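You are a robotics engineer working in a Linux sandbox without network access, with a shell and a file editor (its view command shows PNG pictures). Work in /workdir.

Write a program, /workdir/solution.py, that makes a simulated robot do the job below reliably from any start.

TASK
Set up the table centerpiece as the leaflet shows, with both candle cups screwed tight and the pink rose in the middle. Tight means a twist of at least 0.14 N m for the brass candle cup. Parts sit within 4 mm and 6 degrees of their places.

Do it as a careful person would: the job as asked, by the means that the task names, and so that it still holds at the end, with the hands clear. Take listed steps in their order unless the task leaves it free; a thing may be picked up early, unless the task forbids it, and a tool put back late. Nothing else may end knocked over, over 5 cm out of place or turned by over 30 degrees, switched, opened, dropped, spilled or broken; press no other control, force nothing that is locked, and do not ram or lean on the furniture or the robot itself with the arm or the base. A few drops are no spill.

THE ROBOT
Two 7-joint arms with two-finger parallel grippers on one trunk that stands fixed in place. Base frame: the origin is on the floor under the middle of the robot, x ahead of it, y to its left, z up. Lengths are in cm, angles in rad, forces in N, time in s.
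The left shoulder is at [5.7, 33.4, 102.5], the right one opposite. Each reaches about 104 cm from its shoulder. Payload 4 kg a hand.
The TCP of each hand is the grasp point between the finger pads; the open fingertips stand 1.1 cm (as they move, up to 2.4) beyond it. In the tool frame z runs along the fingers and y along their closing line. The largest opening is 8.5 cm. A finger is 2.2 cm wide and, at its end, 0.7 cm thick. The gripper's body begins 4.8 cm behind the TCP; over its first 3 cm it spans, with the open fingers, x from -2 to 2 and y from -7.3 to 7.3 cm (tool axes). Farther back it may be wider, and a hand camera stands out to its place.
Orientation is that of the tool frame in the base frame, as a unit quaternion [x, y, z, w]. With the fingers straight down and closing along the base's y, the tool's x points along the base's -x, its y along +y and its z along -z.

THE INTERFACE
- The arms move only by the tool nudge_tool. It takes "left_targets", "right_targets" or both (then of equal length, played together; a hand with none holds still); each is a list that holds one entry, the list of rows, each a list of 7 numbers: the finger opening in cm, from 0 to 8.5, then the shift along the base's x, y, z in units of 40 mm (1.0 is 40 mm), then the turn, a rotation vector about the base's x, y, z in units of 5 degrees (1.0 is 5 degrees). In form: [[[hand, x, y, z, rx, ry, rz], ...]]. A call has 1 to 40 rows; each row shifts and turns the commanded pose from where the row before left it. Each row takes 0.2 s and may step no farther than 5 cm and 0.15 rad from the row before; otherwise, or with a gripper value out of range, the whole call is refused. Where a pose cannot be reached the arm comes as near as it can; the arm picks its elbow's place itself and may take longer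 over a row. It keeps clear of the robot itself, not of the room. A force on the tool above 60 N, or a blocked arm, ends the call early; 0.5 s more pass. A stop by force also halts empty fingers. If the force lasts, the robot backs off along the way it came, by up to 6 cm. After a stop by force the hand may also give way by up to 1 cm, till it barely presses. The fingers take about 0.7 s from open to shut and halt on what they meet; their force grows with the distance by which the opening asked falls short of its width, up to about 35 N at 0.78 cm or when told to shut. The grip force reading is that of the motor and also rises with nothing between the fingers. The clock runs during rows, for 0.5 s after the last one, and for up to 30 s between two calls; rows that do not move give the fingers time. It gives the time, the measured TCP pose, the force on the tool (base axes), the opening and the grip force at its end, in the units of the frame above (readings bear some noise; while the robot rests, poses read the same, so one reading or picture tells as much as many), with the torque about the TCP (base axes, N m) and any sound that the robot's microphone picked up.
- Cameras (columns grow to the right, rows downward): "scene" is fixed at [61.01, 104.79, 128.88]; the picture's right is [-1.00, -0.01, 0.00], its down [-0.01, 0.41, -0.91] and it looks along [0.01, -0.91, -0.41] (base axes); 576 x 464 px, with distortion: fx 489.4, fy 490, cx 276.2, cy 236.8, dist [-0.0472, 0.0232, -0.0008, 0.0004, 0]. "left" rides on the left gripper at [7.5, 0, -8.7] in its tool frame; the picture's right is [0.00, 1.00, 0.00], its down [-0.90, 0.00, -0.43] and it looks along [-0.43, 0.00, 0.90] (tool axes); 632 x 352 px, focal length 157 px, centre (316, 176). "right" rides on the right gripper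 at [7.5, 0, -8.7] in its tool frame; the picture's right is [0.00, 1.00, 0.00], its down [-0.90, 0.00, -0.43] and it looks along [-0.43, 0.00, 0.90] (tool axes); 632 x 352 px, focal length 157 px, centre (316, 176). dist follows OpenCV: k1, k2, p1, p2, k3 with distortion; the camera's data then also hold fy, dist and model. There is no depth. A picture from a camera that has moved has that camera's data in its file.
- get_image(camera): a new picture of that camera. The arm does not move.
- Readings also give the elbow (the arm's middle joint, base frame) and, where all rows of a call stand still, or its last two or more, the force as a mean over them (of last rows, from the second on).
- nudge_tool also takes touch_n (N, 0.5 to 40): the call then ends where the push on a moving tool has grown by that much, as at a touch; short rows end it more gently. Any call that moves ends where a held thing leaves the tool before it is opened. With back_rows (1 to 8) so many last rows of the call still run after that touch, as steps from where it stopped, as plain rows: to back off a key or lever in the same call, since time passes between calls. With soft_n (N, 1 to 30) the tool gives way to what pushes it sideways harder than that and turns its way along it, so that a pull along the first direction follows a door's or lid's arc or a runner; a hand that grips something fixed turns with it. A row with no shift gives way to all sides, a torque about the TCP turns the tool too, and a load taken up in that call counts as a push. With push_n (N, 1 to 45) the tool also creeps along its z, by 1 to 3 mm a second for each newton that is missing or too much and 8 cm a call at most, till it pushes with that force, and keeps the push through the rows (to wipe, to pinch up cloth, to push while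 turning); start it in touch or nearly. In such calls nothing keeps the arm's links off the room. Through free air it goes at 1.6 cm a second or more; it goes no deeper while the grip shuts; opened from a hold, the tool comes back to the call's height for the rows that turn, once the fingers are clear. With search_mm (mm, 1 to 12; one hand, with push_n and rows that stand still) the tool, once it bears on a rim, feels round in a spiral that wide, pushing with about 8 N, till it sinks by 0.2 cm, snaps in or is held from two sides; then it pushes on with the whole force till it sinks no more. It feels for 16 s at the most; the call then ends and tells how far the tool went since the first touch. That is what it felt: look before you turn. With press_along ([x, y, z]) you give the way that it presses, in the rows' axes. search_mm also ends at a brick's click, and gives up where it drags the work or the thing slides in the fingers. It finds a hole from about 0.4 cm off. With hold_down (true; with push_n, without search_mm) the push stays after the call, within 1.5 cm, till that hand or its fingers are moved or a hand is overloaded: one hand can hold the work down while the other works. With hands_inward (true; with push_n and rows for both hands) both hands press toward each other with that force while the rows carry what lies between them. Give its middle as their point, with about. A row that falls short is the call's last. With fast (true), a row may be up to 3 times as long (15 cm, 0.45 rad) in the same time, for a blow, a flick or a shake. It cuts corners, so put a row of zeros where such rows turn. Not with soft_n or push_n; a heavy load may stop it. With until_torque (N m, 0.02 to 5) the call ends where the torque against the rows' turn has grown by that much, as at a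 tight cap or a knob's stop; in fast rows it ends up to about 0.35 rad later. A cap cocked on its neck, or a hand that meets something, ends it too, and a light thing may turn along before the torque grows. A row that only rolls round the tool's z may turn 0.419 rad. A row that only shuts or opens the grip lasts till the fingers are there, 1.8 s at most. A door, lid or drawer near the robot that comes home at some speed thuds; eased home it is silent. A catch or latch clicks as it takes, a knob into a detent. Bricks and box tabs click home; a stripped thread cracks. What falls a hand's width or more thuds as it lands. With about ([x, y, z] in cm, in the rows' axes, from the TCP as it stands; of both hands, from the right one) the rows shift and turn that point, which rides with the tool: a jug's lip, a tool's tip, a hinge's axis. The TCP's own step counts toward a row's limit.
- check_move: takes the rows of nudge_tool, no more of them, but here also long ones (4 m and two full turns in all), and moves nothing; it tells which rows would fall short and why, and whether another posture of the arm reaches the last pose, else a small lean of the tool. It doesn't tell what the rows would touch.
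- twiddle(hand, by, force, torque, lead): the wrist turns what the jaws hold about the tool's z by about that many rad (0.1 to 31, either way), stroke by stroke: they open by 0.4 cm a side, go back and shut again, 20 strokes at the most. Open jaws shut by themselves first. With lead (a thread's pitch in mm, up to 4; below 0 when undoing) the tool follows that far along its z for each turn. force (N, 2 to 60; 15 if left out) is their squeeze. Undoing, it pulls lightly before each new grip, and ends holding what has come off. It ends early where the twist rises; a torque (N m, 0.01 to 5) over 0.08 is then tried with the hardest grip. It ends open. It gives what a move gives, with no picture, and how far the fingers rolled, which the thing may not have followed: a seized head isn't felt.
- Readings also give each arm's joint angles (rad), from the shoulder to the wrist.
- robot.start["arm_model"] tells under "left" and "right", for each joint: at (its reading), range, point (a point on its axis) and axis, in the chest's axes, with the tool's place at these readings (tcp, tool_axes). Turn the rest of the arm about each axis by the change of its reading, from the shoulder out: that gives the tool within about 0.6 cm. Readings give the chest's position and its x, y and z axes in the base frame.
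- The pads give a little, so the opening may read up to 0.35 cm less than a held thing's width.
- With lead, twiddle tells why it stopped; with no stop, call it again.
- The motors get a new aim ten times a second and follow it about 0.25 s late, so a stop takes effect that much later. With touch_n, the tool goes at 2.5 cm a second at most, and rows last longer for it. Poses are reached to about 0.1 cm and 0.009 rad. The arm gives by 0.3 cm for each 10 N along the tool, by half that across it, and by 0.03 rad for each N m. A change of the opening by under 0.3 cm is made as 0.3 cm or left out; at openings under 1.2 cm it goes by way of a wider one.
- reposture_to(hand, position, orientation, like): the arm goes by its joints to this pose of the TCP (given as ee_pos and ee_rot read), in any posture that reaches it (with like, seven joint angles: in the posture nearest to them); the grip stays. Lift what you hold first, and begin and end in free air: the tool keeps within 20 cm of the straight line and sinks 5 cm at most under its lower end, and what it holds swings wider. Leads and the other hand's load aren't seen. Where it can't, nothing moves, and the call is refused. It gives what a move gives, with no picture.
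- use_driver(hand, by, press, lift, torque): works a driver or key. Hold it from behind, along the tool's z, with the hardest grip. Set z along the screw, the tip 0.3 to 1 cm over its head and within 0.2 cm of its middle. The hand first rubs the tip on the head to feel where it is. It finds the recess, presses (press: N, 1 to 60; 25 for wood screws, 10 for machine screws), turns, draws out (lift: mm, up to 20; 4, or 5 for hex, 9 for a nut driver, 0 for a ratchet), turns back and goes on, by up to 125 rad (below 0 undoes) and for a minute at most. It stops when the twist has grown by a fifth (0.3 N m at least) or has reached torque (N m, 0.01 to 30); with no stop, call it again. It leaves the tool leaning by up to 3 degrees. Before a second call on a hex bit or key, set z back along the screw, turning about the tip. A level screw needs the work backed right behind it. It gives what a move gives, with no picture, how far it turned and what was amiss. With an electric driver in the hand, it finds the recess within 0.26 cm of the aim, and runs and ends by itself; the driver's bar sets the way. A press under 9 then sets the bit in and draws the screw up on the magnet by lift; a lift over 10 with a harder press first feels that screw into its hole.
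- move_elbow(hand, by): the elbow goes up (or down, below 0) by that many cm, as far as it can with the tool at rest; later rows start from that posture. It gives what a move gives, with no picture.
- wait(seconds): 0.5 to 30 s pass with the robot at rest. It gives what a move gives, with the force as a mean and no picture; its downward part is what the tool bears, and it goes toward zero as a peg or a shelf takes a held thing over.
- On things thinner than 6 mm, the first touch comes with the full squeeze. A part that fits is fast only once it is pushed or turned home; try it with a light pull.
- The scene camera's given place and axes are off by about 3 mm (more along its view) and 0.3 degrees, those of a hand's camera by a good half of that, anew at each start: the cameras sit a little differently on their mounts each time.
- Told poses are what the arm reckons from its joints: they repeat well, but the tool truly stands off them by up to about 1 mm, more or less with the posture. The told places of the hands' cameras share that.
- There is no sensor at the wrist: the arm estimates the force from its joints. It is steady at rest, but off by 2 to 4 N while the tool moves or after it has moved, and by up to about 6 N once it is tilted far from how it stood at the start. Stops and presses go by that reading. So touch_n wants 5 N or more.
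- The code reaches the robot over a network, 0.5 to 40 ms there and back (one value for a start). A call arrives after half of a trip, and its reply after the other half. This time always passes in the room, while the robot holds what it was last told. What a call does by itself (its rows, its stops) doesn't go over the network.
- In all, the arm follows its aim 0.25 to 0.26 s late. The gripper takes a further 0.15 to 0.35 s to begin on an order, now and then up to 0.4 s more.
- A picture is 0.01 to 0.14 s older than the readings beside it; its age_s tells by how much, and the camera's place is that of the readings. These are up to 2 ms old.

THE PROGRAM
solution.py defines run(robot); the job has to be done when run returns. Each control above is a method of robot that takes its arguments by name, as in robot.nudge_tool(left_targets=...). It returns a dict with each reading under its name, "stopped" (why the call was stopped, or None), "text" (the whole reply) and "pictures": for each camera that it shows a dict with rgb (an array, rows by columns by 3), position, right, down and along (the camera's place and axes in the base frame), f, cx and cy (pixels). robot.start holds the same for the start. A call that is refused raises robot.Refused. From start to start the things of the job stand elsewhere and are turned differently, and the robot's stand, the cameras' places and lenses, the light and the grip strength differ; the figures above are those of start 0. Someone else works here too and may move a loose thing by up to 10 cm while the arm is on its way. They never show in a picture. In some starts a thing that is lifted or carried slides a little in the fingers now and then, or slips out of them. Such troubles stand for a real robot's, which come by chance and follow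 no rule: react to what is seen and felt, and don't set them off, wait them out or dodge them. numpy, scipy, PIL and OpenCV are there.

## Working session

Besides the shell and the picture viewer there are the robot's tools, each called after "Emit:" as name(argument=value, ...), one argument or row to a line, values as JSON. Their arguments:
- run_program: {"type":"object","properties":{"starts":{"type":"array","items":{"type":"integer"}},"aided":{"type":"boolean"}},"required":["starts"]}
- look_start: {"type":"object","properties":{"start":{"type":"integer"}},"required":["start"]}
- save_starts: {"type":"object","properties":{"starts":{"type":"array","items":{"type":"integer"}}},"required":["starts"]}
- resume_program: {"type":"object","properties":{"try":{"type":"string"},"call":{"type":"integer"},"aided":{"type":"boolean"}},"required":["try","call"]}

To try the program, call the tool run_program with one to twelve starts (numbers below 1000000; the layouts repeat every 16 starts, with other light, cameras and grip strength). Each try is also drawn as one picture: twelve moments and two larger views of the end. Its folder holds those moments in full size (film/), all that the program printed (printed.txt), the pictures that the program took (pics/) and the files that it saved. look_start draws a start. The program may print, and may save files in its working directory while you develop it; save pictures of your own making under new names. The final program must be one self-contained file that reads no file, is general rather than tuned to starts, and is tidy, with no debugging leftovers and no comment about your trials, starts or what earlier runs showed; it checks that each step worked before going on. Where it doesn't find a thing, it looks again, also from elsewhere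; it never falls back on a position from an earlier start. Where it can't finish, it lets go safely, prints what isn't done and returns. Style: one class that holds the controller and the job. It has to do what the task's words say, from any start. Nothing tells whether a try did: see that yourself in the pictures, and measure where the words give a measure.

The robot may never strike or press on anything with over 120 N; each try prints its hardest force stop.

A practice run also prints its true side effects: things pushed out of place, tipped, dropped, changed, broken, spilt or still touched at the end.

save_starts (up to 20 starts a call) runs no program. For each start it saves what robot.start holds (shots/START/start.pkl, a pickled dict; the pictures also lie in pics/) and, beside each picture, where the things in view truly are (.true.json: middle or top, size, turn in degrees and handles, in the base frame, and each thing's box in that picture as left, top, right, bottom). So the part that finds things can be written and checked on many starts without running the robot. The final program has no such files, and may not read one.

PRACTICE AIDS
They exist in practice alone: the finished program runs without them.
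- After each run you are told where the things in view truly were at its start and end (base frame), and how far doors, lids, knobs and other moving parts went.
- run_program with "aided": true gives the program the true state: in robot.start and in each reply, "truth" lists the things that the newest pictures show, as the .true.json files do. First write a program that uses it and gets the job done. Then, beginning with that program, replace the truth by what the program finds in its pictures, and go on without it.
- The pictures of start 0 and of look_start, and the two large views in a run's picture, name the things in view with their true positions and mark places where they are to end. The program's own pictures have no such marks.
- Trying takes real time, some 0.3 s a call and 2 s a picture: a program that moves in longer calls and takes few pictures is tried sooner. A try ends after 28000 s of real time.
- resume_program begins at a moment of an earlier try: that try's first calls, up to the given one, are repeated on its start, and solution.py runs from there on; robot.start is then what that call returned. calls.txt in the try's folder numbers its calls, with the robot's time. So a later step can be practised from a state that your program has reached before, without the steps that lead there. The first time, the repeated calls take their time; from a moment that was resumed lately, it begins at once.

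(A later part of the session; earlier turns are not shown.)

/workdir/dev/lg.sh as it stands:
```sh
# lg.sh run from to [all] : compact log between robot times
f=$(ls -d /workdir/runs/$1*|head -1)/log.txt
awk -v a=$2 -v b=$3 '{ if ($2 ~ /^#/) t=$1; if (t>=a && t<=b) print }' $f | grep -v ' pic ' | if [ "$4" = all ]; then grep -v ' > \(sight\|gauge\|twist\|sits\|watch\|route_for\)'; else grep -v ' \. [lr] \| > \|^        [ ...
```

View /workdir/start0/pics/000_scene.png

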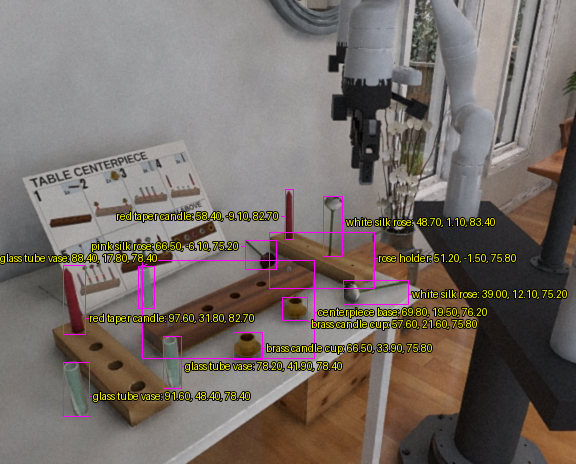

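```bash
cd /workdir && sh dev/lg.sh 019_start3 60 330 all | head -150; cat dev/t5.py
```

```text
 62.8 #46 . l 11 [41.99 50.06 107.01] w8.51 F [1.1 0.8 -2.8] T [-0.06 -0.03 -0.01] 
 62.8 #47 < survey True
 base@[65.66 12. 76.24] t0.0 ERR[-0.04 0. 0.04] 0.3 sup0.91 sc0.64
 rack@[83.73 29.81 75.8] t0.0 ERR[39.53 36.51 -0.] -0.2 sup0.92 sc0.69
 rack@[44.11 -6.7 75.8] t0.0 ERR[-0.09 0. -0.] -0.0 sup0.89 sc0.63
 leaflet@[87. -6.5 87.25] t0.0 sup-1.00 sc0.56
 cup@[77.8 9.54 75.88] t0.0 ERR[-0. 0.04 0.08] 0.0 sup0.91 sc0.78
 cup@[48.21 12.5 75.88] t0.0 ERR[-0.09 0.1 0.08] 0.0 sup0.89 sc0.74
 tube@[85.66 41.08 78.4] t0.0 ERR[-0.04 0.08 0.] 0.0 sup0.65 sc0.71
 tube@[72.57 45.18 78.4] t0.1 ERR[-0.03 0.18 0.] 0.1 sup0.66 sc0.68
 tube@[72.49 33.88 78.39] t0.0 ERR[-0.11 0.08 -0.01] 0.0 sup0.55 sc0.59
 candle@[51.54 -14.13 82.72] t0.1 ERR[-0.06 -0.03 0.02] 0.1 sup0.96 sc0.80
 candle@[91.13 22.34 82.72] t0.0 ERR[-0.07 0.04 0.02] 0.0 sup0.98 sc0.80
 rose@[64.5 -12.64 75.17] t83.9 ERR[0. 0.06 -0.03] -0.1 sup0.86 sc0.87
 rose@[45.23 4.28 75.24] t83.5 ERR[-0.07 0.08 0.04] -0.5 sup0.84 sc0.84
 rose@[52.93 -20.87 75.12] t84.2 ERR[-0.07 0.03 -0.08] 0.2 sup0.87 P sc0.60
 62.8 #47 > choose cup
 62.8 #47 < choose left cup@[77.8 9.54 75.88] t0.0 ERR[-0. 0.04 0.08] 0.0 sup0.91 -> 15.5 h2.8 t15 c0.9 arc120
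 62.8 #47 > pick 
 74.9 #48 . l 2 [42. 50.06 107.] w4.84 F [1.1 0.8 -3.] T [-0.05 -0.04 -0.02] 
 80.3 #49 . l 24 [76.15 10.31 91.04] w4.84 F [-1.6 1.3 -2.6] T [-0.2 -0.4 -0.07] 
 80.3 #51 < sight cup@[77.8 9.53 75.88] t0.0 ERR[0. 0.03 0.08] 0.0 sup0.91
 81.8 #52 . l 4 [76. 10.42 83.97] w4.84 F [-1.1 -1. -3.6] T [0.07 -0.29 0.06] 
 81.8 #54 ! sight RuntimeError('the cup is no longer where it was') cup@[77.8 9.53 75.88] t0.0 ERR[-3.3 -4.87 0.08] 0.0 sup0.31
 81.8 #54 ! pick RuntimeError('the cup is no longer where it was') 
 81.8 #54 > survey 
 87.8 #55 . l 26 [41.99 49.88 106.99] w4.84 F [-0.3 -1.1 -4.5] T [0.24 -0.31 0.] 
 89.7 #56 . r 7 [43. -17.23 105.06] w8.51 F [1.5 0.3 1.4] T [-0.02 0.43 -0.12] 
 93.1 #59 . r 9 [57.06 -19.33 98.94] w8.51 F [1.6 1.5 0.5] T [-0.13 0.45 -0.18] 
 96.5 #62 . r 9 [54.96 -1.21 98.97] w8.51 F [1.5 0.6 0.5] T [0. 0.35 -0.09] 
 100.9 #65 . r 14 [41.15 0.8 98.96] w8.51 F [1.6 0.5 0.5] T [0.02 0.3 -0.19] 
 104.8 #68 . r 11 [39.03 -21.28 102.02] w8.51 F [2.6 1.2 1.6] T [-0.07 0.5 -0.1] 
 107.8 #71 . r 7 [41.98 -30.09 107.01] w8.51 F [0.4 1.3 0.1] T [-0.21 0.12 -0.13] 
 109.6 #72 . l 6 [47.09 40.61 105.] w4.84 F [-1.1 1.3 -2.6] T [-0.19 -0.35 -0.05] 
 113.3 #75 . l 11 [40.08 22.74 101.99] w4.84 F [-1. 1.9 -2.6] T [-0.35 -0.2 -0.03] 
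 116.7 #78 . l 9 [55.02 28.78 98.95] w4.84 F [-1. -0.8 -0.8] T [0.13 -0.14 0.21] 
 120.3 #81 . l 9 [65.12 10.62 98.99] w4.84 F [0.3 1.6 -1.3] T [-0.32 -0.02 -0.05] 
 123.7 #84 . l 9 [77.08 24.72 98.93] w4.84 F [0.4 1.3 -1.9] T [-0.22 -0.11 -0.14] 
 127.0 #87 . l 8 [85. 40.8 99.04] w4.84 F [-1.2 -1.4 -2.2] T [0.17 -0.39 0.06] 
 130.1 #90 . l 7 [75.06 50.74 98.99] w4.84 F [0.4 0.1 -2.7] T [-0.12 -0.25 -0.12] 
 133.1 #93 . l 7 [61.08 50.67 99.01] w4.84 F [-0.5 0.7 -0.8] T [-0.08 -0.14 -0.01] 
 137.3 #96 . l 13 [41.93 49.94 107.02] w4.84 F [-0.5 0. -1.7] T [0.01 -0.2 -0.04] 
 137.3 #97 < survey True
 base@[65.71 11.96 76.23] t0.0 ERR[0.01 -0.04 0.03] 0.3 sup0.91 sc0.58
 rack@[83.78 29.78 75.81] t0.0 ERR[39.58 36.48 0.01] -0.2 sup0.90 sc0.68
 rack@[44.16 -6.71 75.8] t0.0 ERR[-0.04 -0.01 -0.] -0.0 sup0.90 sc0.64
 leaflet@[87. -6.5 87.25] t0.0 sup-1.00 sc0.62
 cup@[82.34 16.33 75.86] t0.0 ERR[-0.06 0.03 0.06] 0.0 sup0.86 sc0.78
 cup@[48.26 12.47 75.89] t0.0 ERR[-0.04 0.07 0.09] 0.0 sup0.86 sc0.77
 tube@[72.59 45.1 78.41] t0.0 ERR[-0.01 0.1 0.01] 0.0 sup0.66 sc0.73
 tube@[85.65 41.01 78.38] t0.1 ERR[-0.05 0.01 -0.02] 0.1 sup0.64 sc0.73
 tube@[72.58 33.91 78.4] t0.0 ERR[-0.02 0.11 0.] 0.0 sup0.57 sc0.68
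 candle@[51.58 -14.15 82.71] t0.0 ERR[-0.02 -0.05 0.01] 0.0 sup0.94 sc0.80
 candle@[91.16 22.34 82.72] t0.1 ERR[-0.04 0.04 0.02] 0.1 sup0.94 sc0.77
 rose@[64.27 -13.04 75.12] t84.3 ERR[-0.23 -0.34 -0.08] 0.3 sup0.74 sc0.88
 rose@[45.28 4.24 75.24] t83.4 ERR[-0.02 0.04 0.04] -0.6 sup0.82 sc0.83
 rose@[52.96 -20.9 75.13] t84.1 ERR[-0.04 -0. -0.07] 0.1 sup0.85 P sc0.59
 137.3 #97 > choose cup
 137.3 #97 < choose left cup@[82.34 16.33 75.86] t0.0 ERR[-0.06 0.03 0.06] 0.0 sup0.86 -> 15.5 h3.0 t28 c1.4 arc75
 137.3 #97 > pick 
 154.4 #98 . l 24 [79.55 18.32 90.53] w4.84 F [-0.5 -0.4 -1.] T [-0.1 -0.06 -0.05] 
 154.4 #100 < sight cup@[82.31 16.35 75.86] t0.0 ERR[-0.09 0.05 0.06] 0.0 sup0.87
 155.9 #101 . l 4 [79.44 18.38 83.52] w4.84 F [-1.4 0.3 0.2] T [0.07 -0.23 0.07] 
 155.9 #103 < sight cup@[82.3 16.35 75.86] t0.0 ERR[-0.1 0.05 0.06] 0.0 sup0.92
 156.9 #104 . l 2 [80.02 17.98 82.11] w4.84 F [-0.7 -0.6 0.3] T [0.12 -0.24 0.08] 
 159.2 #105 . l 9 {'touch_n': 9} [81.74 16.77 78.23] w4.84 F [-0.7 -0.4 -1.8] T [0. -0.2 0.1] 
 160.8 #106 . l 2 [81.76 16.78 78.36] w2.95 F [-0.3 -0.7 -2.2] T [0.09 -0.3 0.13] 
 162.5 #107 . l 6 [81.72 16.78 82.36] w2.95 F [1.8 -0.1 -3.5] T [0.02 0.03 -0.06] 
 163.8 #108 . l 4 [81.69 16.69 87.2] w2.95 F [1.6 1.9 -2.6] T [-0.24 0.14 -0.22] 
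 163.8 #108 < route_for_held 15.5 c0.4 arc120
 163.8 #108 > mount 
 167.7 #109 . l 15 [76.5 22.1 89.32] w2.95 F [1.6 0. -3.1] T [-0.03 0.15 0.04] 
 172.4 #110 . r 19 [64.82 1.55 96.44] w8.51 F [0.9 0.9 1.3] T [0. 0.23 -0.39] 
 172.4 #110 < watch True
 172.4 #113 < gauge False cup@[77.03 22.64 86.85] t0.4 ERR[-0.07 0.04 0.05] 0.4 sup0.69 h3.1 t28 | seen cup@[77.08 22.65 86.92] t1.4 ERR[-0.02 0.05 0.12] 1.4 sup-1.00 | base@[65.71 11.96 76.23] t0.0 ERR[0.01 -0.04 0.03] 0.3 sup0.8
 174.7 #114 . l 4 {'touch_n': 9} [76.52 22.1 85.74] w2.95 F [0.3 -1.1 -1.5] T [0.02 -0.01 0.11] 
 175.9 #115 . l 3 {'touch_n': 9} [76.52 22.14 84.09] w2.95 F [0.8 -0.1 -0.8] T [0.05 0.1 0.12] 
 175.9 #118 < gauge False cup@[77.03 22.61 81.6] t0.3 ERR[-0.07 0.01 -0.] 0.3 sup0.71 h3.1 t28 | seen cup@[77.07 22.66 81.75] t1.3 ERR[-0.03 0.06 0.15] 1.3 sup-1.00 | base@[65.7 11.95 76.23] t0.0 ERR[-0. -0.05 0.03] 0.4 sup0.84
 177.1 #119 . l 2 {'touch_n': 9} [76.42 22.19 83.29] w2.95 F [0.7 -0.7 -1.1] T [0.19 0.1 0.16] 
 179.0 #120 . l 7 {'touch_n': 5.5} [76.44 22.11 82.34] w2.95 F [-0.1 0. 3.6] T [0.09 0.19 0.08] 
 179.0 #120 > screw 
 184.3 #121 . l 20 {'until_torque': 0.35} [76.83 23.36 82.31] w2.95 F [-0.5 -0.1 0.4] T [-0.04 0.05 -0.02] 
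 184.3 #121 < twist -0.016
 186.1 #122 . l 2 [76.83 23.36 82.3] w4.16 F [-0.1 -1.4 -2.7] T [-0.04 -0.1 -0.02] 
 186.1 #122 < twist -0.018
 190.6 #123 . l 20 [76.41 21.96 82.11] w4.16 F [-0.8 -0.3 -2.6] T [0.17 -0.27 0.1] 
 191.9 #124 . l 2 [76.38 22.01 82.06] w2.95 F [-2.6 0.2 -0.3] T [0.24 -0.13 0.12] 
 196.6 #125 . l 21 {'until_torque': 0.35} [76.86 23.45 82.04] w2.95 F [0. 2.9 -7.1] T [0.08 -0.18 -0.04] 
 196.6 #125 < twist -0.042
 198.3 #126 . l 2 [76.86 23.45 82.05] w4.16 F [0.6 0.5 -1.1] T [-0.24 0.02 -0.11] 
 198.3 #126 < twist -0.116
 203.1 #127 . l 21 [76.44 21.87 82.41] w4.16 F [-0.6 1.6 -2.5] T [0.02 -0.27 -0.1] 
 204.6 #128 . l 2 [76.33 21.92 82.48] w2.95 F [-1.6 2.6 -2.7] T [0.05 -0.11 0.01] 
 209.5 #129 . l 20 {'until_torque': 0.35} [76.84 23.5 82.44] w2.95 F [-5.3 5.6 1.] T [-0.42 -0.36 0.07] 
 209.5 #129 < twist 0.113
 211.4 #130 . l 2 [76.84 23.5 82.44] w4.16 F [-2.7 1.7 -2.] T [-0.48 -0.46 0.09] 
 211.4 #130 < twist 0.113
 215.9 #131 . l 20 [76.43 21.83 82.03] w4.16 F [0.6 0.4 -2.3] T [0.04 -0.09 0.09] 
 217.4 #132 . l 2 [76.36 21.88 82.02] w2.95 F [-1.1 0.6 -2.] T [0.22 -0.03 0.15] 
 222.1 #133 . l 20 {'until_torque': 0.35} [76.89 23.53 81.99] w2.95 F [-2.9 2.9 -3.8] T [-0.04 -0.28 0.07] 
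 222.1 #133 < twist 0.096
 223.8 #134 . l 2 [76.89 23.54 82.] w4.16 F [-1.8 0. -1.4] T [-0.11 -0.27 0.02] 
 223.8 #134 < twist 0.037
 229.1 #135 . l 20 [76.36 21.88 82.19] w4.16 F [0.3 -0.3 -0.5] T [0.08 -0.01 0.03] 
 230.4 #136 . l 2 [76.35 21.84 82.31] w2.95 F [-1.5 0.8 0.] T [0.1 -0.02 0.1] 
 234.9 #137 . l 20 {'until_torque': 0.35} [76.87 23.48 82.25] w2.95 F [-1.4 4.9 -0.9] T [-0.24 -0.08 -0.02] 
 234.9 #137 < twist -0.011
 237.4 #138 . l 2 [76.85 23.42 82.38] w4.16 F [-0.7 1.9 -1.9] T [-0.46 -0.11 -0.04] 
 237.4 #138 < twist -0.036
 242.7 #139 . l 20 [76.45 21.97 81.95] w4.16 F [-0.6 0.8 -1.9] T [0.07 -0.16 0.01] 
 244.7 #140 . l 2 [76.47 21.94 81.96] w2.95 F [0.3 1.9 -2.] T [0.07 -0.24 -0.06] 
 249.2 #141 . l 20 {'until_torque': 0.35} [76.78 23.48 81.94] w2.92 F [1.3 3. -5.7] T [0.16 -0.14 -0.02] 
 249.2 #141 < twist -0.036
 251.0 #142 . l 2 [76.78 23.48 81.95] w4.25 F [-0.7 0. -2.5] T [-0.22 -0.18 -0.04] 
 251.0 #142 < twist -0.034
 255.5 #143 . l 20 [76.39 21.79 82.26] w4.28 F [-1.1 0. -3.7] T [0.15 -0.47 -0.02] 
 257.0 #144 . l 2 [76.22 21.91 82.24] w2.92 F [-2.5 -0.2 -2.7] T [0.37 -0.26 0.15] 
 261.5 #145 . l 20 {'until_torque': 0.35} [76.84 23.42 82.18] w2.88 F [-4.8 5.6 0.3] T [-0.36 -0.11 -0.09] 
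 261.5 #145 < twist -0.055
 263.2 #146 . l 2 [76.84 23.43 82.18] w4.19 F [0. 1.8 -2.3] T [-0.38 -0.15 -0.09] 
 263.2 #146 < twist -0.092
 267.8 #147 . l 20 [76.47 21.76 81.87] w4.19 F [-0.4 0.3 -1.9] T [0.04 -0.2 0.04] 
 269.1 #148 . l 2 [76.36 22.02 81.92] w2.84 F [-2.4 0.5 -1.1] T [0.3 -0.1 0.12] 
 273.6 #149 . l 20 {'until_torque': 0.35} [76.88 23.41 81.88] w2.84 F [-6.3 4.3 -2.5] T [-0.1 -0.49 0.1] 
 273.6 #149 < twist 0.150
 275.3 #150 . l 2 [76.87 23.41 81.88] w4.19 F [-2.4 0.5 -2.5] T [-0.25 -0.34 0.1] 
 275.3 #150 < twist 0.120
 279.8 #151 . l 20 [76.46 21.65 82.13] w4.19 F [-0.4 -0.7 -2.6] T [0.14 -0.2 -0.01] 
 281.4 #152 . l 2 [76.34 21.88 82.11] w2.84 F [-2.4 -0.5 -1.2] T [0.43 -0.1 0.15] 
 285.9 #153 . l 20 {'until_torque': 0.35} [76.9 23.51 82.08] w2.84 F [-2.9 4.2 -0.1] T [-0.11 0.03 0.15] 
 285.9 #153 < twist 0.175
 287.4 #154 . l 2 [76.89 23.51 82.08] w4.19 F [-0.1 0.4 -2.5] T [-0.23 -0.09 0.05] 
 287.4 #154 < twist 0.051
 291.9 #155 . l 20 [76.52 21.78 81.78] w4.19 F [-1.7 -0.9 -0.4] T [0.06 -0.34 0.09] 
 293.4 #156 . l 2 [76.34 21.84 81.84] w2.88 F [-3.3 0.7 -0.6] T [0.17 -0.23 0.11] 
 299.5 #157 . l 20 {'until_torque': 0.35} [76.95 23.3 81.95] w2.95 F [0.3 0.9 -1.9] T [-0.1 -0.14 0.26] 
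 299.5 #157 < twist 0.258
 300.9 #158 . l 2 [76.9 23.18 81.93] w4.16 F [0. -0.2 -1.3] T [-0.07 -0.06 0.02] 
 300.9 #158 < twist 0.020
 300.9 #158 > let_go 
 302.6 #159 . l 6 [76.24 25.99 87.22] w4.19 F [2.3 -0.4 -3.] T [-0.16 0.21 -0.2] 
 303.5 #160 . l 2 [76.24 25.85 92.17] w4.16 F [0.7 0.9 -3.6] T [-0.29 -0.02 -0.04] 
 303.5 #163 < sits True cup@[76.96 22.6 79.43] t0.0 ERR[-0.14 0.1 -0.07] 0.0 sup0.81
 303.5 #163 > choose cup
 303.5 #163 < choose right cup@[48.26 12.47 75.89] t0.0 ERR[-0.04 0.07 0.09] 0.0 sup0.86 -> -15.5 h2.6 t0 c0.4 arc180
 303.5 #163 > pick 
 311.5 #164 . l 21 [42.03 50.11 107.05] w4.16 F [-0.3 -0.6 -2.9] T [0.17 -0.23 0.] 
 313.0 #165 . r 2 [64.8 1.57 96.44] w4.84 F [1.2 2.2 1.6] T [-0.04 0.33 -0.53] 
 314.1 #166 . r 2 [64.8 1.52 102.03] w4.84 F [0.9 2. 0.9] T [0.04 0.1 -0.68] 
 322.0 #167 . r reposture_to [48.27 12.45 102.02] w4.84 F [1.7 1.4 -0.1] T [-0.17 0.13 -0.03] 
from lib import *
NAMES={'cup':'cup','tube':'tube','candle':'taper','rose':'silk','base':'base','rack':'holder','leaflet':'leaf'}
MID={'cup':1.85,'tube':4.4,'candle':7.5,'rose':8.8,'base':2.25,'rack':1.8,'leaflet':13.25}
def err(t,T):
    c=place(t.pose,np.array([[0,0,MID[t.kind]]]))[0]
    u=min([u for u in T if NAMES[t.kind] in u['name']],key=lambda u:length(c-u['centre']))
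    if t.kind in PARTS: a=np.degrees(np.arccos(np.clip(t.pose[2,2],-1,1)))-u['tilt']
    else: a=(np.degrees(np.arctan2(t.pose[1,0],t.pose[0,0]))-u['yaw']+45)%90-45
    return np.r_[c-u['centre'],a]
if __name__=='__main__':
  for s in map(int,sys.argv[1:]):
    V,T=load(s);V=V[1:];t0=time.time()
    F=find_furnishings(V);S=[x for f in F for x in solids_of(f)]
    out=[f'{f.kind} {f.score:.2f} {length(err(f,T)[:3]):.1f}/{err(f,T)[3]:.0f}' for f in F]
    for k in PARTS:
        P=find_parts(V,k,PARTS[k].count+1,S)
        out.append(k+' '+' '.join(f'{p.score:.2f}({length(err(p,T)[:3]):.1f}/{err(p,T)[3]:.0f})' for p in P))
    print(s,'%.0fs'%(time.time()-t0),' | '.join(out),flush=True)
```

```bash
cd /workdir && ls runs/019_start3 | grep -v snap; sh dev/lg.sh 019_start3 330 420 all | grep -v 'gauge\|sight' | sed -n 8,60p | cut -c1-150; sh dev/lg.sh 017_start0 60 2000 all | grep 'until_torque' | cut -c1-170 | head -50
```

```text
calls.txt
film
film.png
log.txt
pics
printed.txt
solution.py
views.pkl
 343.4 #184 . r 4 {'touch_n': 9} [54.23 1.42 85.43] w2.95 F [2.2 1.6 -0.2] T [-0.21 0.32 -0.14] 
 344.6 #185 . r 3 {'touch_n': 9} [54.31 1.5 83.63] w2.95 F [1. 1.3 -0.6] T [-0.17 0.12 0.02] 
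 345.8 #189 . r 2 {'touch_n': 9} [54.31 1.52 82.93] w2.95 F [1.1 0.1 0.] T [0.11 0.18 0.11] 
 347.8 #190 . r 7 {'touch_n': 5.5} [54.29 1.49 81.95] w2.95 F [2.8 0.1 0.5] T [-0.11 0.33 -0.04] stopped in row 7 (right hand): the force on the tool 
 347.8 #190 > screw 
 354.3 #191 . r 30 {'until_torque': 0.35} [54.34 1.56 81.92] w2.95 F [5.6 0.3 -2.6] T [-0.12 0.27 -0.03] 
 354.3 #191 < twist -0.036
 355.6 #192 . r 2 [54.24 1.59 82.03] w4.16 F [2.4 1.5 0.3] T [-0.18 0.27 -0.18] 
 355.6 #192 < twist -0.184
 362.1 #193 . r 30 [54.31 1.34 81.83] w4.16 F [1.3 1.9 -0.1] T [-0.25 0.23 -0.09] 
 363.6 #194 . r 2 [54.24 1.41 81.81] w2.95 F [-0.4 3.2 0.3] T [-0.26 0.31 -0.09] 
 370.1 #195 . r 30 {'until_torque': 0.35} [54.38 1.6 81.78] w2.95 F [1.3 4.3 1.2] T [0.01 0.09 -0.04] 
 370.1 #195 < twist -0.038
 371.5 #196 . r 2 [54.35 1.51 81.89] w4.16 F [0.8 1.5 1.6] T [-0.12 0.15 -0.03] 
 371.5 #196 < twist -0.029
 378.0 #197 . r 30 [54.28 1.41 81.85] w4.16 F [1.8 1.2 1.] T [-0.06 0.28 -0.1] 
 379.3 #198 . r 2 [54.28 1.48 81.86] w2.95 F [3. 3.1 -0.2] T [-0.04 0.25 -0.14] 
 387.0 #199 . r 30 {'until_torque': 0.35} [54.33 1.53 81.81] w2.95 F [2.7 4.8 2.] T [0.09 0.21 -0.16] 
 387.0 #199 < twist -0.160
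 388.7 #200 . r 2 [54.33 1.53 81.81] w4.16 F [0.6 0.4 2.] T [0.02 0.22 -0.14] 
 388.7 #200 < twist -0.140
 395.2 #201 . r 30 [54.24 1.31 81.73] w4.16 F [2.1 1.7 1.2] T [-0.19 0.25 -0.27] 
 396.8 #202 . r 2 [54.2 1.33 81.74] w2.95 F [0.7 1.8 1.5] T [-0.08 0.33 -0.22] 
 408.1 #203 . r 30 {'until_torque': 0.35} [54.4 1.67 81.65] w2.95 F [2.4 5.2 0.6] T [-0.02 0.16 -0.2] 
 408.1 #203 < twist -0.199
 409.4 #204 . r 2 [54.29 1.44 81.71] w4.16 F [1.6 1.8 1.1] T [-0.23 0.25 -0.11] 
 409.4 #204 < twist -0.110
 415.9 #205 . r 30 [54.29 1.43 81.66] w4.16 F [1.8 1.8 0.4] T [-0.19 0.33 -0.1] 
 417.4 #206 . r 2 [54.27 1.47 81.71] w2.95 F [1.3 1.6 0.8] T [-0.11 0.36 -0.03] 
 227.7 #195 . l 20 {'until_torque': 0.3} [60.07 10.67 82.12] w2.84 F [-1.2 -4.1 -7.1] T [-0.02 -0.07 -0.15] 
 240.9 #199 . l 21 {'until_torque': 0.3} [59.98 10.51 82.09] w2.88 F [0.9 2.7 3.] T [-0.34 -0.02 0.33] stopped in row 21 (left hand): the torque grew by the amount asked;
 255.1 #206 . l 18 {'until_torque': 0.3} [59.88 10.32 81.95] w2.88 F [1.3 1.8 1.6] T [-0.34 0.01 0.27] stopped in row 18 (left hand): the torque grew by the amount asked;
```

```bash
cd /workdir && sh dev/lg.sh 019_start3 417 470 all | grep -v 'gauge\|sight' | head -30| cut -c1-190; echo; sh dev/lg.sh 017_start0 225 420 all | grep -v twist | cut -c1-170 | head -70; ls runs/02[0-6]*; for r in 020 021 022; do echo == $r; cat runs/${r}_start3/printed.txt | head -30; done
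```

```text
 417.4 #206 . r 2 [54.27 1.47 81.71] w2.95 F [1.3 1.6 0.8] T [-0.11 0.36 -0.03] 
 423.9 #207 . r 30 {'until_torque': 0.35} [54.33 1.54 81.65] w2.95 F [1.5 3.9 1.1] T [-0.01 0.16 0.01] 
 423.9 #207 < twist 0.011
 425.2 #208 . r 2 [54.3 1.43 81.66] w4.16 F [1.3 1.6 1.] T [-0.18 0.2 -0.06] 
 425.2 #208 < twist -0.059
 431.8 #209 . r 30 [54.36 1.38 81.63] w4.16 F [0.3 1.4 0.] T [-0.2 0.12 -0.06] 
 433.6 #210 . r 2 [54.31 1.55 81.68] w2.95 F [1.5 4.3 1.] T [-0.21 0.11 -0.08] 
 440.1 #211 . r 30 {'until_torque': 0.35} [54.18 1.34 81.59] w2.88 F [-0.3 1.6 3.8] T [-0.08 0.06 -0.1] 
 440.1 #211 < twist -0.102
 441.4 #212 . r 2 [54.32 1.39 81.6] w4.19 F [0.2 1.9 0.1] T [-0.17 -0.07 -0.17] 
 441.4 #212 < twist -0.169
 447.9 #213 . r 30 [54.25 1.41 81.54] w4.19 F [2.2 1.6 1.8] T [-0.25 0.29 -0.07] 
 449.2 #214 . r 2 [54.23 1.43 81.51] w2.88 F [1. 2. 1.7] T [-0.26 0.23 -0.06] 
 450.9 #215 . r 30 {'until_torque': 0.35} [54.34 1.57 81.52] w2.88 F [0.4 2.5 0.] T [0.05 0.05 -0.18] stopped in row 4 (right hand): the torque grew by the amount 
 450.9 #215 < twist -0.179
 452.2 #216 . r 2 [54.28 1.55 81.51] w4.19 F [1.4 1.1 0.2] T [-0.02 0.22 -0.17] 
 452.2 #216 < twist -0.171
 453.5 #217 . r 2 [54.29 1.53 81.52] w2.88 F [1.8 1.1 0.2] T [-0.08 0.26 -0.14] 
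 454.3 #218 . r 28 {'until_torque': 0.35} [54.29 1.54 81.51] w2.88 F [2.4 1.2 -0.2] T [-0.06 0.29 -0.1] stopped in row 2 (right hand): the torque grew by the amount 
 454.3 #218 < twist -0.102
 455.7 #219 . r 2 [54.3 1.54 81.52] w4.25 F [2.2 1.5 -0.1] T [-0.11 0.25 -0.13] 
 455.7 #219 < twist -0.132
 457.0 #220 . r 2 [54.3 1.54 81.52] w2.88 F [1.9 1.4 -0.1] T [-0.09 0.26 -0.08] 
 457.8 #221 . r 28 {'until_torque': 0.35} [54.26 1.51 81.52] w2.92 F [1. 1.2 0.6] T [-0.17 0.22 -0.13] stopped in row 2 (right hand): the torque grew by the amount 
 457.8 #221 < twist -0.131
 459.1 #222 . r 2 [54.27 1.51 81.52] w4.25 F [1.6 1.1 0.6] T [-0.1 0.24 -0.11] 
 459.1 #222 < twist -0.111
 460.5 #223 . r 2 [54.26 1.51 81.53] w2.92 F [1.4 1.3 0.6] T [-0.13 0.19 -0.1] 
 462.6 #224 . r 27 {'until_torque': 0.35} [54.31 1.54 81.52] w2.88 F [1.3 0.1 0.9] T [0. 0.28 -0.1] stopped in row 7 (right hand): the torque grew by the amount 
 462.6 #224 < twist -0.101

 227.7 #195 . l 20 {'until_torque': 0.3} [60.07 10.67 82.12] w2.84 F [-1.2 -4.1 -7.1] T [-0.02 -0.07 -0.15] 
 229.6 #196 . l 2 [60.07 10.7 82.13] w4.20 F [3.4 1.5 2.7] T [-0.08 0.06 0.09] 
 234.3 #197 . l 21 [57.9 9.87 82.14] w4.20 F [0.8 1. 0.8] T [-0.01 0.05 -0.4] 
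 235.9 #198 . l 2 [57.96 10.09 82.14] w2.88 F [0.8 2.8 1.3] T [0.08 -0.01 -0.25] 
 240.9 #199 . l 21 {'until_torque': 0.3} [59.98 10.51 82.09] w2.88 F [0.9 2.7 3.] T [-0.34 -0.02 0.33] stopped in row 21 (left hand): the torque grew by the amount asked;
 242.2 #200 . l 2 [59.98 10.52 82.1] w4.20 F [0.7 2.6 2.9] T [-0.36 -0.04 0.34] 
 246.8 #201 . l 20 [57.73 9.85 82.09] w4.20 F [2.3 0. -0.1] T [0.03 0.12 -0.29] 
 247.5 #202 . l 1 [57.81 9.94 81.97] w4.20 F [2.3 -0.3 1.6] T [0.15 0.23 -0.22] 
 249.0 #203 . l 2 [57.94 10.18 82.02] w2.88 F [3.3 2.2 1.7] T [0.08 0.22 -0.21] 
 249.8 #204 . l 1 [57.97 10.32 82.01] w2.88 F [4.2 5.5 1.8] T [0.1 0.46 -0.24] 
 250.5 #205 . l 1 [57.99 10.42 82.02] w2.88 F [4.1 6.8 0.5] T [-0.21 0.36 -0.02] 
 255.1 #206 . l 18 {'until_torque': 0.3} [59.88 10.32 81.95] w2.88 F [1.3 1.8 1.6] T [-0.34 0.01 0.27] stopped in row 18 (left hand): the torque grew by the amount asked;
 256.8 #207 . l 2 [59.88 10.32 81.95] w4.20 F [0.9 2.1 1.6] T [-0.37 -0.03 0.27] 
 261.5 #208 . l 21 [57.74 9.9 82.] w4.20 F [0.2 0.3 2.1] T [0.01 0.19 -0.24] 
 262.2 #209 . l 1 [57.91 9.9 82.] w4.20 F [0.3 1.7 2.1] T [0.08 0.27 -0.44] 
 263.5 #210 . l 2 [57.84 9.8 82.] w2.93 F [0.7 -1.3 0.2] T [-0.01 0.31 -0.41] 
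 264.2 #211 . l 1 [57.89 9.95 82.02] w2.93 F [0.9 -4.6 1.3] T [-0.03 0.46 -0.42] 
 264.9 #212 . l 1 [57.86 10.18 82.] w2.93 F [-0.1 -5.5 1.8] T [-0.11 0.39 -0.23] 
 264.9 #212 > let_go 
 266.7 #213 . l 2 [57.86 10.18 82.] w4.84 F [0.7 -0.2 1.6] T [0.2 0.19 -0.17] 
 268.2 #214 . l 5 [54.1 13.2 85.82] w4.84 F [1.9 0.6 -0.2] T [0.11 0.07 -0.4] 
 269.1 #215 . l 2 [53.98 12.67 90.81] w4.84 F [1.8 1. 0.2] T [-0.13 0.04 -0.46] 
 269.1 #218 < sits True cup@[59.05 9.68 79.47] t0.0 ERR[0.25 0.18 -0.23] 0.0 sup0.86
 269.1 #218 > choose cup
 269.1 #218 < choose left cup@[57.71 21.69 75.88] t0.0 ERR[0.11 0.09 0.08] 0.0 sup0.82 -> 15.5 h2.8 t15 c1.7 arc60
 269.1 #218 > pick 
 274.7 #219 . r 17 [41.96 -30.05 106.97] w8.51 F [-0.9 -1.4 2.9] T [0.44 0.09 0.22] 
 276.3 #220 . l 4 [53.98 12.73 101.98] w4.84 F [1.9 -0.8 0.8] T [0.14 0.18 -0.26] 
 280.8 #221 . l reposture_to [55.82 22.08 102.01] w4.84 F [-0.2 1.2 1.8] T [-0.13 0.04 -0.13] 
 282.1 #222 . l 4 [55.82 22.09 90.97] w4.84 F [0.5 0.1 1.9] T [-0.06 0.18 -0.16] 
 282.1 #224 < sight cup@[57.68 21.75 75.88] t0.0 ERR[0.08 0.15 0.08] 0.0 sup0.76
 283.7 #225 . l 5 [55.77 22.17 84.02] w4.84 F [0.1 0. 1.4] T [-0.04 0.04 -0.09] 
 283.7 #227 < sight cup@[57.67 21.75 75.89] t0.0 ERR[0.07 0.15 0.09] 0.0 sup0.75
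 284.5 #228 . l 1 [56.08 22.05 83.08] w4.84 F [0.7 0.8 1.3] T [-0.14 0.13 -0.07] 
 285.2 #229 . l 1 [55.99 22.11 83.02] w4.84 F [2.5 -1.4 1.4] T [0.07 0.38 -0.04] 
 285.9 #230 . l 1 [55.98 22.04 83.03] w4.84 F [1.4 -0.4 2.5] T [0.01 0.33 -0.03] 
 288.5 #231 . l 10 {'touch_n': 9} [57.35 21.86 78.23] w4.84 F [0.8 0.2 2.2] T [-0.05 0.16 -0.06] 
 290.0 #232 . l 2 [57.32 21.86 78.26] w2.97 F [0.8 0.5 2.9] T [0.09 0.15 -0.15] 
 291.7 #233 . l 6 [57.33 21.86 82.32] w2.97 F [0.6 0.3 -3.2] T [-0.08 -0.02 -0.16] 
 293.0 #234 . l 4 [57.25 21.86 87.19] w2.97 F [0.7 -0.1 -1.7] T [0.02 0.1 -0.22] 
 293.0 #234 < route_for_held 15.5 c0.7 arc75
 293.0 #234 > mount 
 295.9 #235 . l 11 [81.31 30.66 89.14] w2.97 F [-0.6 -1.3 -0.2] T [0.05 -0.03 -0.09] 
 301.7 #236 . r 25 [72.57 15.13 93.02] w8.51 F [-1.5 -2.5 3.1] T [0.19 -0.02 0.19] 
 301.7 #236 < watch True
 301.7 #239 < gauge cup@[81.66 30.86 87.08] t2.8 ERR[0.06 0.06 0.28] 1.8 sup0.65 h2.6 t17 | base@[70.23 20.21 76.27] t0.0 ERR[0.13 0.11 0.07] 0.5 sup0.92
 304.2 #240 . l 5 {'touch_n': 8} [81.1 30.64 85.08] w2.97 F [-0.2 0.4 1.] T [-0.1 -0.04 -0.04] 
 305.2 #241 . l 2 [81. 30.59 83.35] w2.97 F [-0.6 1.3 0.4] T [-0.21 0.03 -0.03] 
 305.9 #242 . l 1 [81.01 30.59 83.43] w2.97 F [-0.5 0. 0.5] T [0.05 -0.01 -0.05] 
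 306.7 #243 . l 1 [81.09 30.61 83.53] w2.97 F [-1.2 -0.6 0.4] T [0.08 0. -0.13] 
 306.7 #246 < gauge cup@[81.55 30.9 81.46] t0.5 ERR[0.05 0.1 0.26] -2.5 sup0.55 h2.6 t17 | base@[70.18 20.18 76.27] t0.0 ERR[0.08 0.08 0.07] 0.5 sup0.92
 307.6 #247 . l 1 [81.02 30.57 83.02] w2.97 F [-0.9 -1.6 1.6] T [0.21 -0.04 -0.03] 
 308.4 #248 . l 1 [81.01 30.55 82.98] w2.97 F [-0.9 -1.7 1.4] T [0.21 -0.04 -0.01] 
 309.9 #249 . l 7 {'touch_n': 5.5} [81. 30.58 82.25] w2.97 F [-0.1 -2.1 2.6] T [0.32 0.06 0.01] stopped in row 5 (left hand): the force on the tool changed by as much as 
 311.1 #250 . l 3 [81. 30.52 83.35] w2.97 F [0.3 0.1 0.2] T [-0.1 0.07 -0.12] 
 311.9 #251 . l 1 [80.97 30.52 83.31] w2.97 F [0.7 0.3 0.2] T [-0.14 0.11 -0.1] 
 312.6 #252 . l 1 [80.97 30.64 83.53] w2.97 F [0.3 0.4 -0.7] T [-0.1 0.02 -0.15] 
 313.3 #253 . l 1 [80.96 30.53 83.33] w2.97 F [0. 0.3 -0.8] T [-0.11 -0.02 -0.04] 
 313.3 #256 < gauge cup@[81.41 30.85 81.26] t2.1 ERR[0.11 0.15 0.36] 2.1 sup0.59 h2.6 t19 | base@[70.14 20.2 76.27] t0.0 ERR[0.04 -0. 0.07] 0.7 sup0.93
 314.3 #257 . l 1 [80.88 30.54 82.98] w2.97 F [0.8 -1.2 1.2] T [0.03 0.14 0.03] 
 315.0 #258 . l 1 [80.81 30.59 82.93] w2.97 F [-0.1 -1. 0.] T [0.08 -0.02 0.01] 
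 316.8 #259 . l 7 {'touch_n': 5.5} [80.88 30.57 82.25] w2.97 F [0.7 -1. 3.3] T [0.07 0.15 -0.04] stopped in row 7 (left hand): the force on the tool changed by as much as
 317.9 #260 . l 3 [80.61 30.8 82.24] w2.97 F [1.7 0.8 -2.6] T [-0.05 0.2 -0.11] 
 317.9 #260 ! mount RuntimeError('the left arm fell short') 
 317.9 #260 > survey 
 323.6 #261 . l 25 [42.22 49.73 114.08] w2.97 F [1.3 -0.4 -1.4] T [0. 0.17 -0.15] 
 323.6 #261 ! survey RuntimeError('the left arm fell short') 
 323.6 #261 > survey 
 324.7 #262 . l 3 [41.99 49.97 112.94] w2.97 F [1. -0.6 0.3] T [0.03 0.21 -0.09] 
 329.4 #263 . r 21 [46.26 -24.07 104.99] w8.51 F [-0.5 -0.6 2.5] T [0.23 0.27 0.1] 
runs/020_start3:
calls.txt
film
film.png
printed.txt
solution.py

runs/021_start3:
calls.txt
film
film.png
printed.txt
solution.py

runs/022_start3:
calls.txt
film
film.png
printed.txt
solution.py

runs/023_start3:
calls.txt
film
film.png
printed.txt
rp.pkl
solution.py

runs/024_start3:
calls.txt
film
film.png
pics
printed.txt
rp.pkl
solution.py

runs/025_start3:
calls.txt
film
film.png
printed.txt
solution.py

runs/026_start3:
calls.txt
film
film.png
printed.txt
solution.py
== 020
time: 859.9
left_ee_pos: [42.05, 50.01, 107.02]
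left_ee_rot: [0.99, 0.043, 0.131, -0.006]
left_ft_force: [0.6, 0.5, -3.3]
left_mean force: [0.62, 0.5, -3.3]
left_ft_torque: [-0.06, -0.16, 0.1]
left_width: 3.76
left_grasp_force: 0.1
left_joint angles: [0.354, 0.037, 0.932, 1.792, -0.171, 1.098, 0.548]
left_elbow: [8.2, 33.01, 144.51]
right_ee_pos: [52.0, -19.89, 115.97]
right_ee_rot: [0.976, -0.001, 0.216, 0.002]
right_ft_force: [1.1, 1.9, 0.5]
right_mean force: [1.07, 1.92, 0.42]
right_ft_torque: [-0.21, 0.28, -0.11]
right_width: 0.4
right_grasp_force: 29.3
right_joint angles: [0.791, 0.093, 0.466, 1.497, 0.112, 1.152, -0.363]
right_elbow: [9.4, -30.49, 144.39]
right joints allow a turn about the tool's z of: [2.793, -3.491]
chest position: [-0.0, -0.01, 102.47]
chest axes: [[1.0, 0.0, 0.0], [0.0, 1.0, 0.0], [0.0, 0.0, 1.0]]
REF it found no way there; nothing moved
time: 866.8
left_ee_pos: [42.05, 50.01, 107.02]
left_ee_rot: [0.99, 0.043, 0.131, -0.006]
left_ft_force: [0.5, 0.6, -3.5]
left_ft_torque: [-0.06, -0.11, 0.12]
left_width: 3.76
left_grasp_force: 0.1
== 021

REF  [ 0.98  0.65 -0.01  1.61 -1.15 -0.98  0.79] [ 64.  12. 113.] it found no way there; nothing moved
REF  [ 0.98  0.45 -0.01  1.4  -1.15 -0.98  0.79] [ 63.  11. 137.] it found no way there; nothing moved
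REF  [ 0.79  0.5   0.    1.5  -1.15 -0.5   0.79] [ 69.  12. 121.] it found no way there; nothing moved
OK   [ 0.79  0.3   0.2   1.5   0.1  -0.3  -0.36] [ 65.  11. 138.] [0.782, 0.3, 0.188, 1.501, 0.08, -0.304, -0.337] 864.8
OK  back [ 0.791  0.093  0.466  1.497  0.112  1.152 -0.363] [ 52. -20. 116.] [0.723, 0.093, 0.391, 1.492, 0.117, 1.155, -0.37] 869.6
OK   [ 0.79  0.3   0.2   1.5   0.1   0.3  -0.36] [ 64.   7. 120.] [0.792, 0.302, 0.206, 1.497, 0.084, 0.304, -0.346] 872.8
OK  back [ 0.791  0.093  0.466  1.497  0.112  1.152 -0.363] [ 52. -20. 116.] [0.747, 0.091, 0.414, 1.497, 0.124, 1.15, -0.375] 876.0
OK   [ 0.3   0.65 -0.01  1.61 -1.15 -0.98  0.79] [ 80. -34. 113.] [0.311, 0.649, 0.003, 1.606, -1.162, -0.976, 0.796] 884.3
REF back [ 0.791  0.093  0.466  1.497  0.112  1.152 -0.363] [ 52. -20. 116.] it found no way there; nothing moved
REF  [ 0.876  0.654 -0.161  1.611  2.028  1.042 -2.314] [ 64.  12. 113.] it found no way there; nothing moved
== 022
[ 0.98  0.65 -0.01  1.61 -1.15 -0.98  0.79] 3 8.3s dev 0.06
[ 0.79  0.09  0.47  1.5   0.11  1.15 -0.36] 3 8.5s dev 0.01
REF [ 0.79  0.5   0.    1.5  -1.15 -0.5   0.79] [ 69.  12. 121.] it found no way there; nothing moved
[ 0.79  0.5   0.    1.5  -1.15 -0.5   0.79] 2 3.1s dev 0.04
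[ 0.79  0.09  0.47  1.5   0.11  1.15 -0.36] 1 3.2s dev 0.03
[ 0.3   0.65 -0.01  1.61 -1.15 -0.98  0.79] 3 8.5s dev 0.03
[ 0.79  0.09  0.47  1.5   0.11  1.15 -0.36] 3 9.9s dev 0.04
[ 0.88  0.65 -0.16  1.61  2.03  1.04 -2.31] 3 7.7s dev 0.02
[ 0.79  0.09  0.47  1.5   0.11  1.15 -0.36] 3 7.8s dev 0.07
REF [ 0.41  0.4   0.1   1.5   1.91 -0.31  1.78] [ 72.  -1. 119.] it found no way there; nothing moved
REF [ 0.3  0.5  0.   1.5  2.5 -0.8  2.5] [ 60.  -2. 101.] it found no way there; nothing moved
[ 0.3  0.5  0.   1.5  2.5 -0.8  2.5] 4 8.1s dev 0.01
[ 0.79  0.09  0.47  1.5   0.11  1.15 -0.36] 2 8.1s dev 0.06
[ 0.3  0.3  0.   1.4 -2.5  0.9 -2.5] 3 10.8s dev 0.03
[ 0.79  0.09  0.47  1.5   0.11  1.15 -0.36] 3 10.9s dev 0.11
time: 957.5
left_ee_pos: [42.05, 50.01, 107.02]
left_ee_rot: [0.99, 0.043, 0.131, -0.006]
left_ft_force: [0.4, 0.4, -2.3]
left_ft_torque: [-0.08, -0.03, 0.15]
left_width: 3.76
left_grasp_force: 0.1
left_joint angles: [0.351, 0.037, 0.93, 1.792, -0.171, 1.098, 0.548]
left_elbow: [8.2, 33.01, 144.51]
right_ee_pos: [78.47, -19.91, 115.85]
right_ee_rot: [0.976, -0.003, 0.218, 0.002]
right_ft_force: [2.4, 1.3, 0.1]
right_ft_torque: [-0.21, 0.41, -0.27]
right_width: 0.4
right_grasp_force: 29.8
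```

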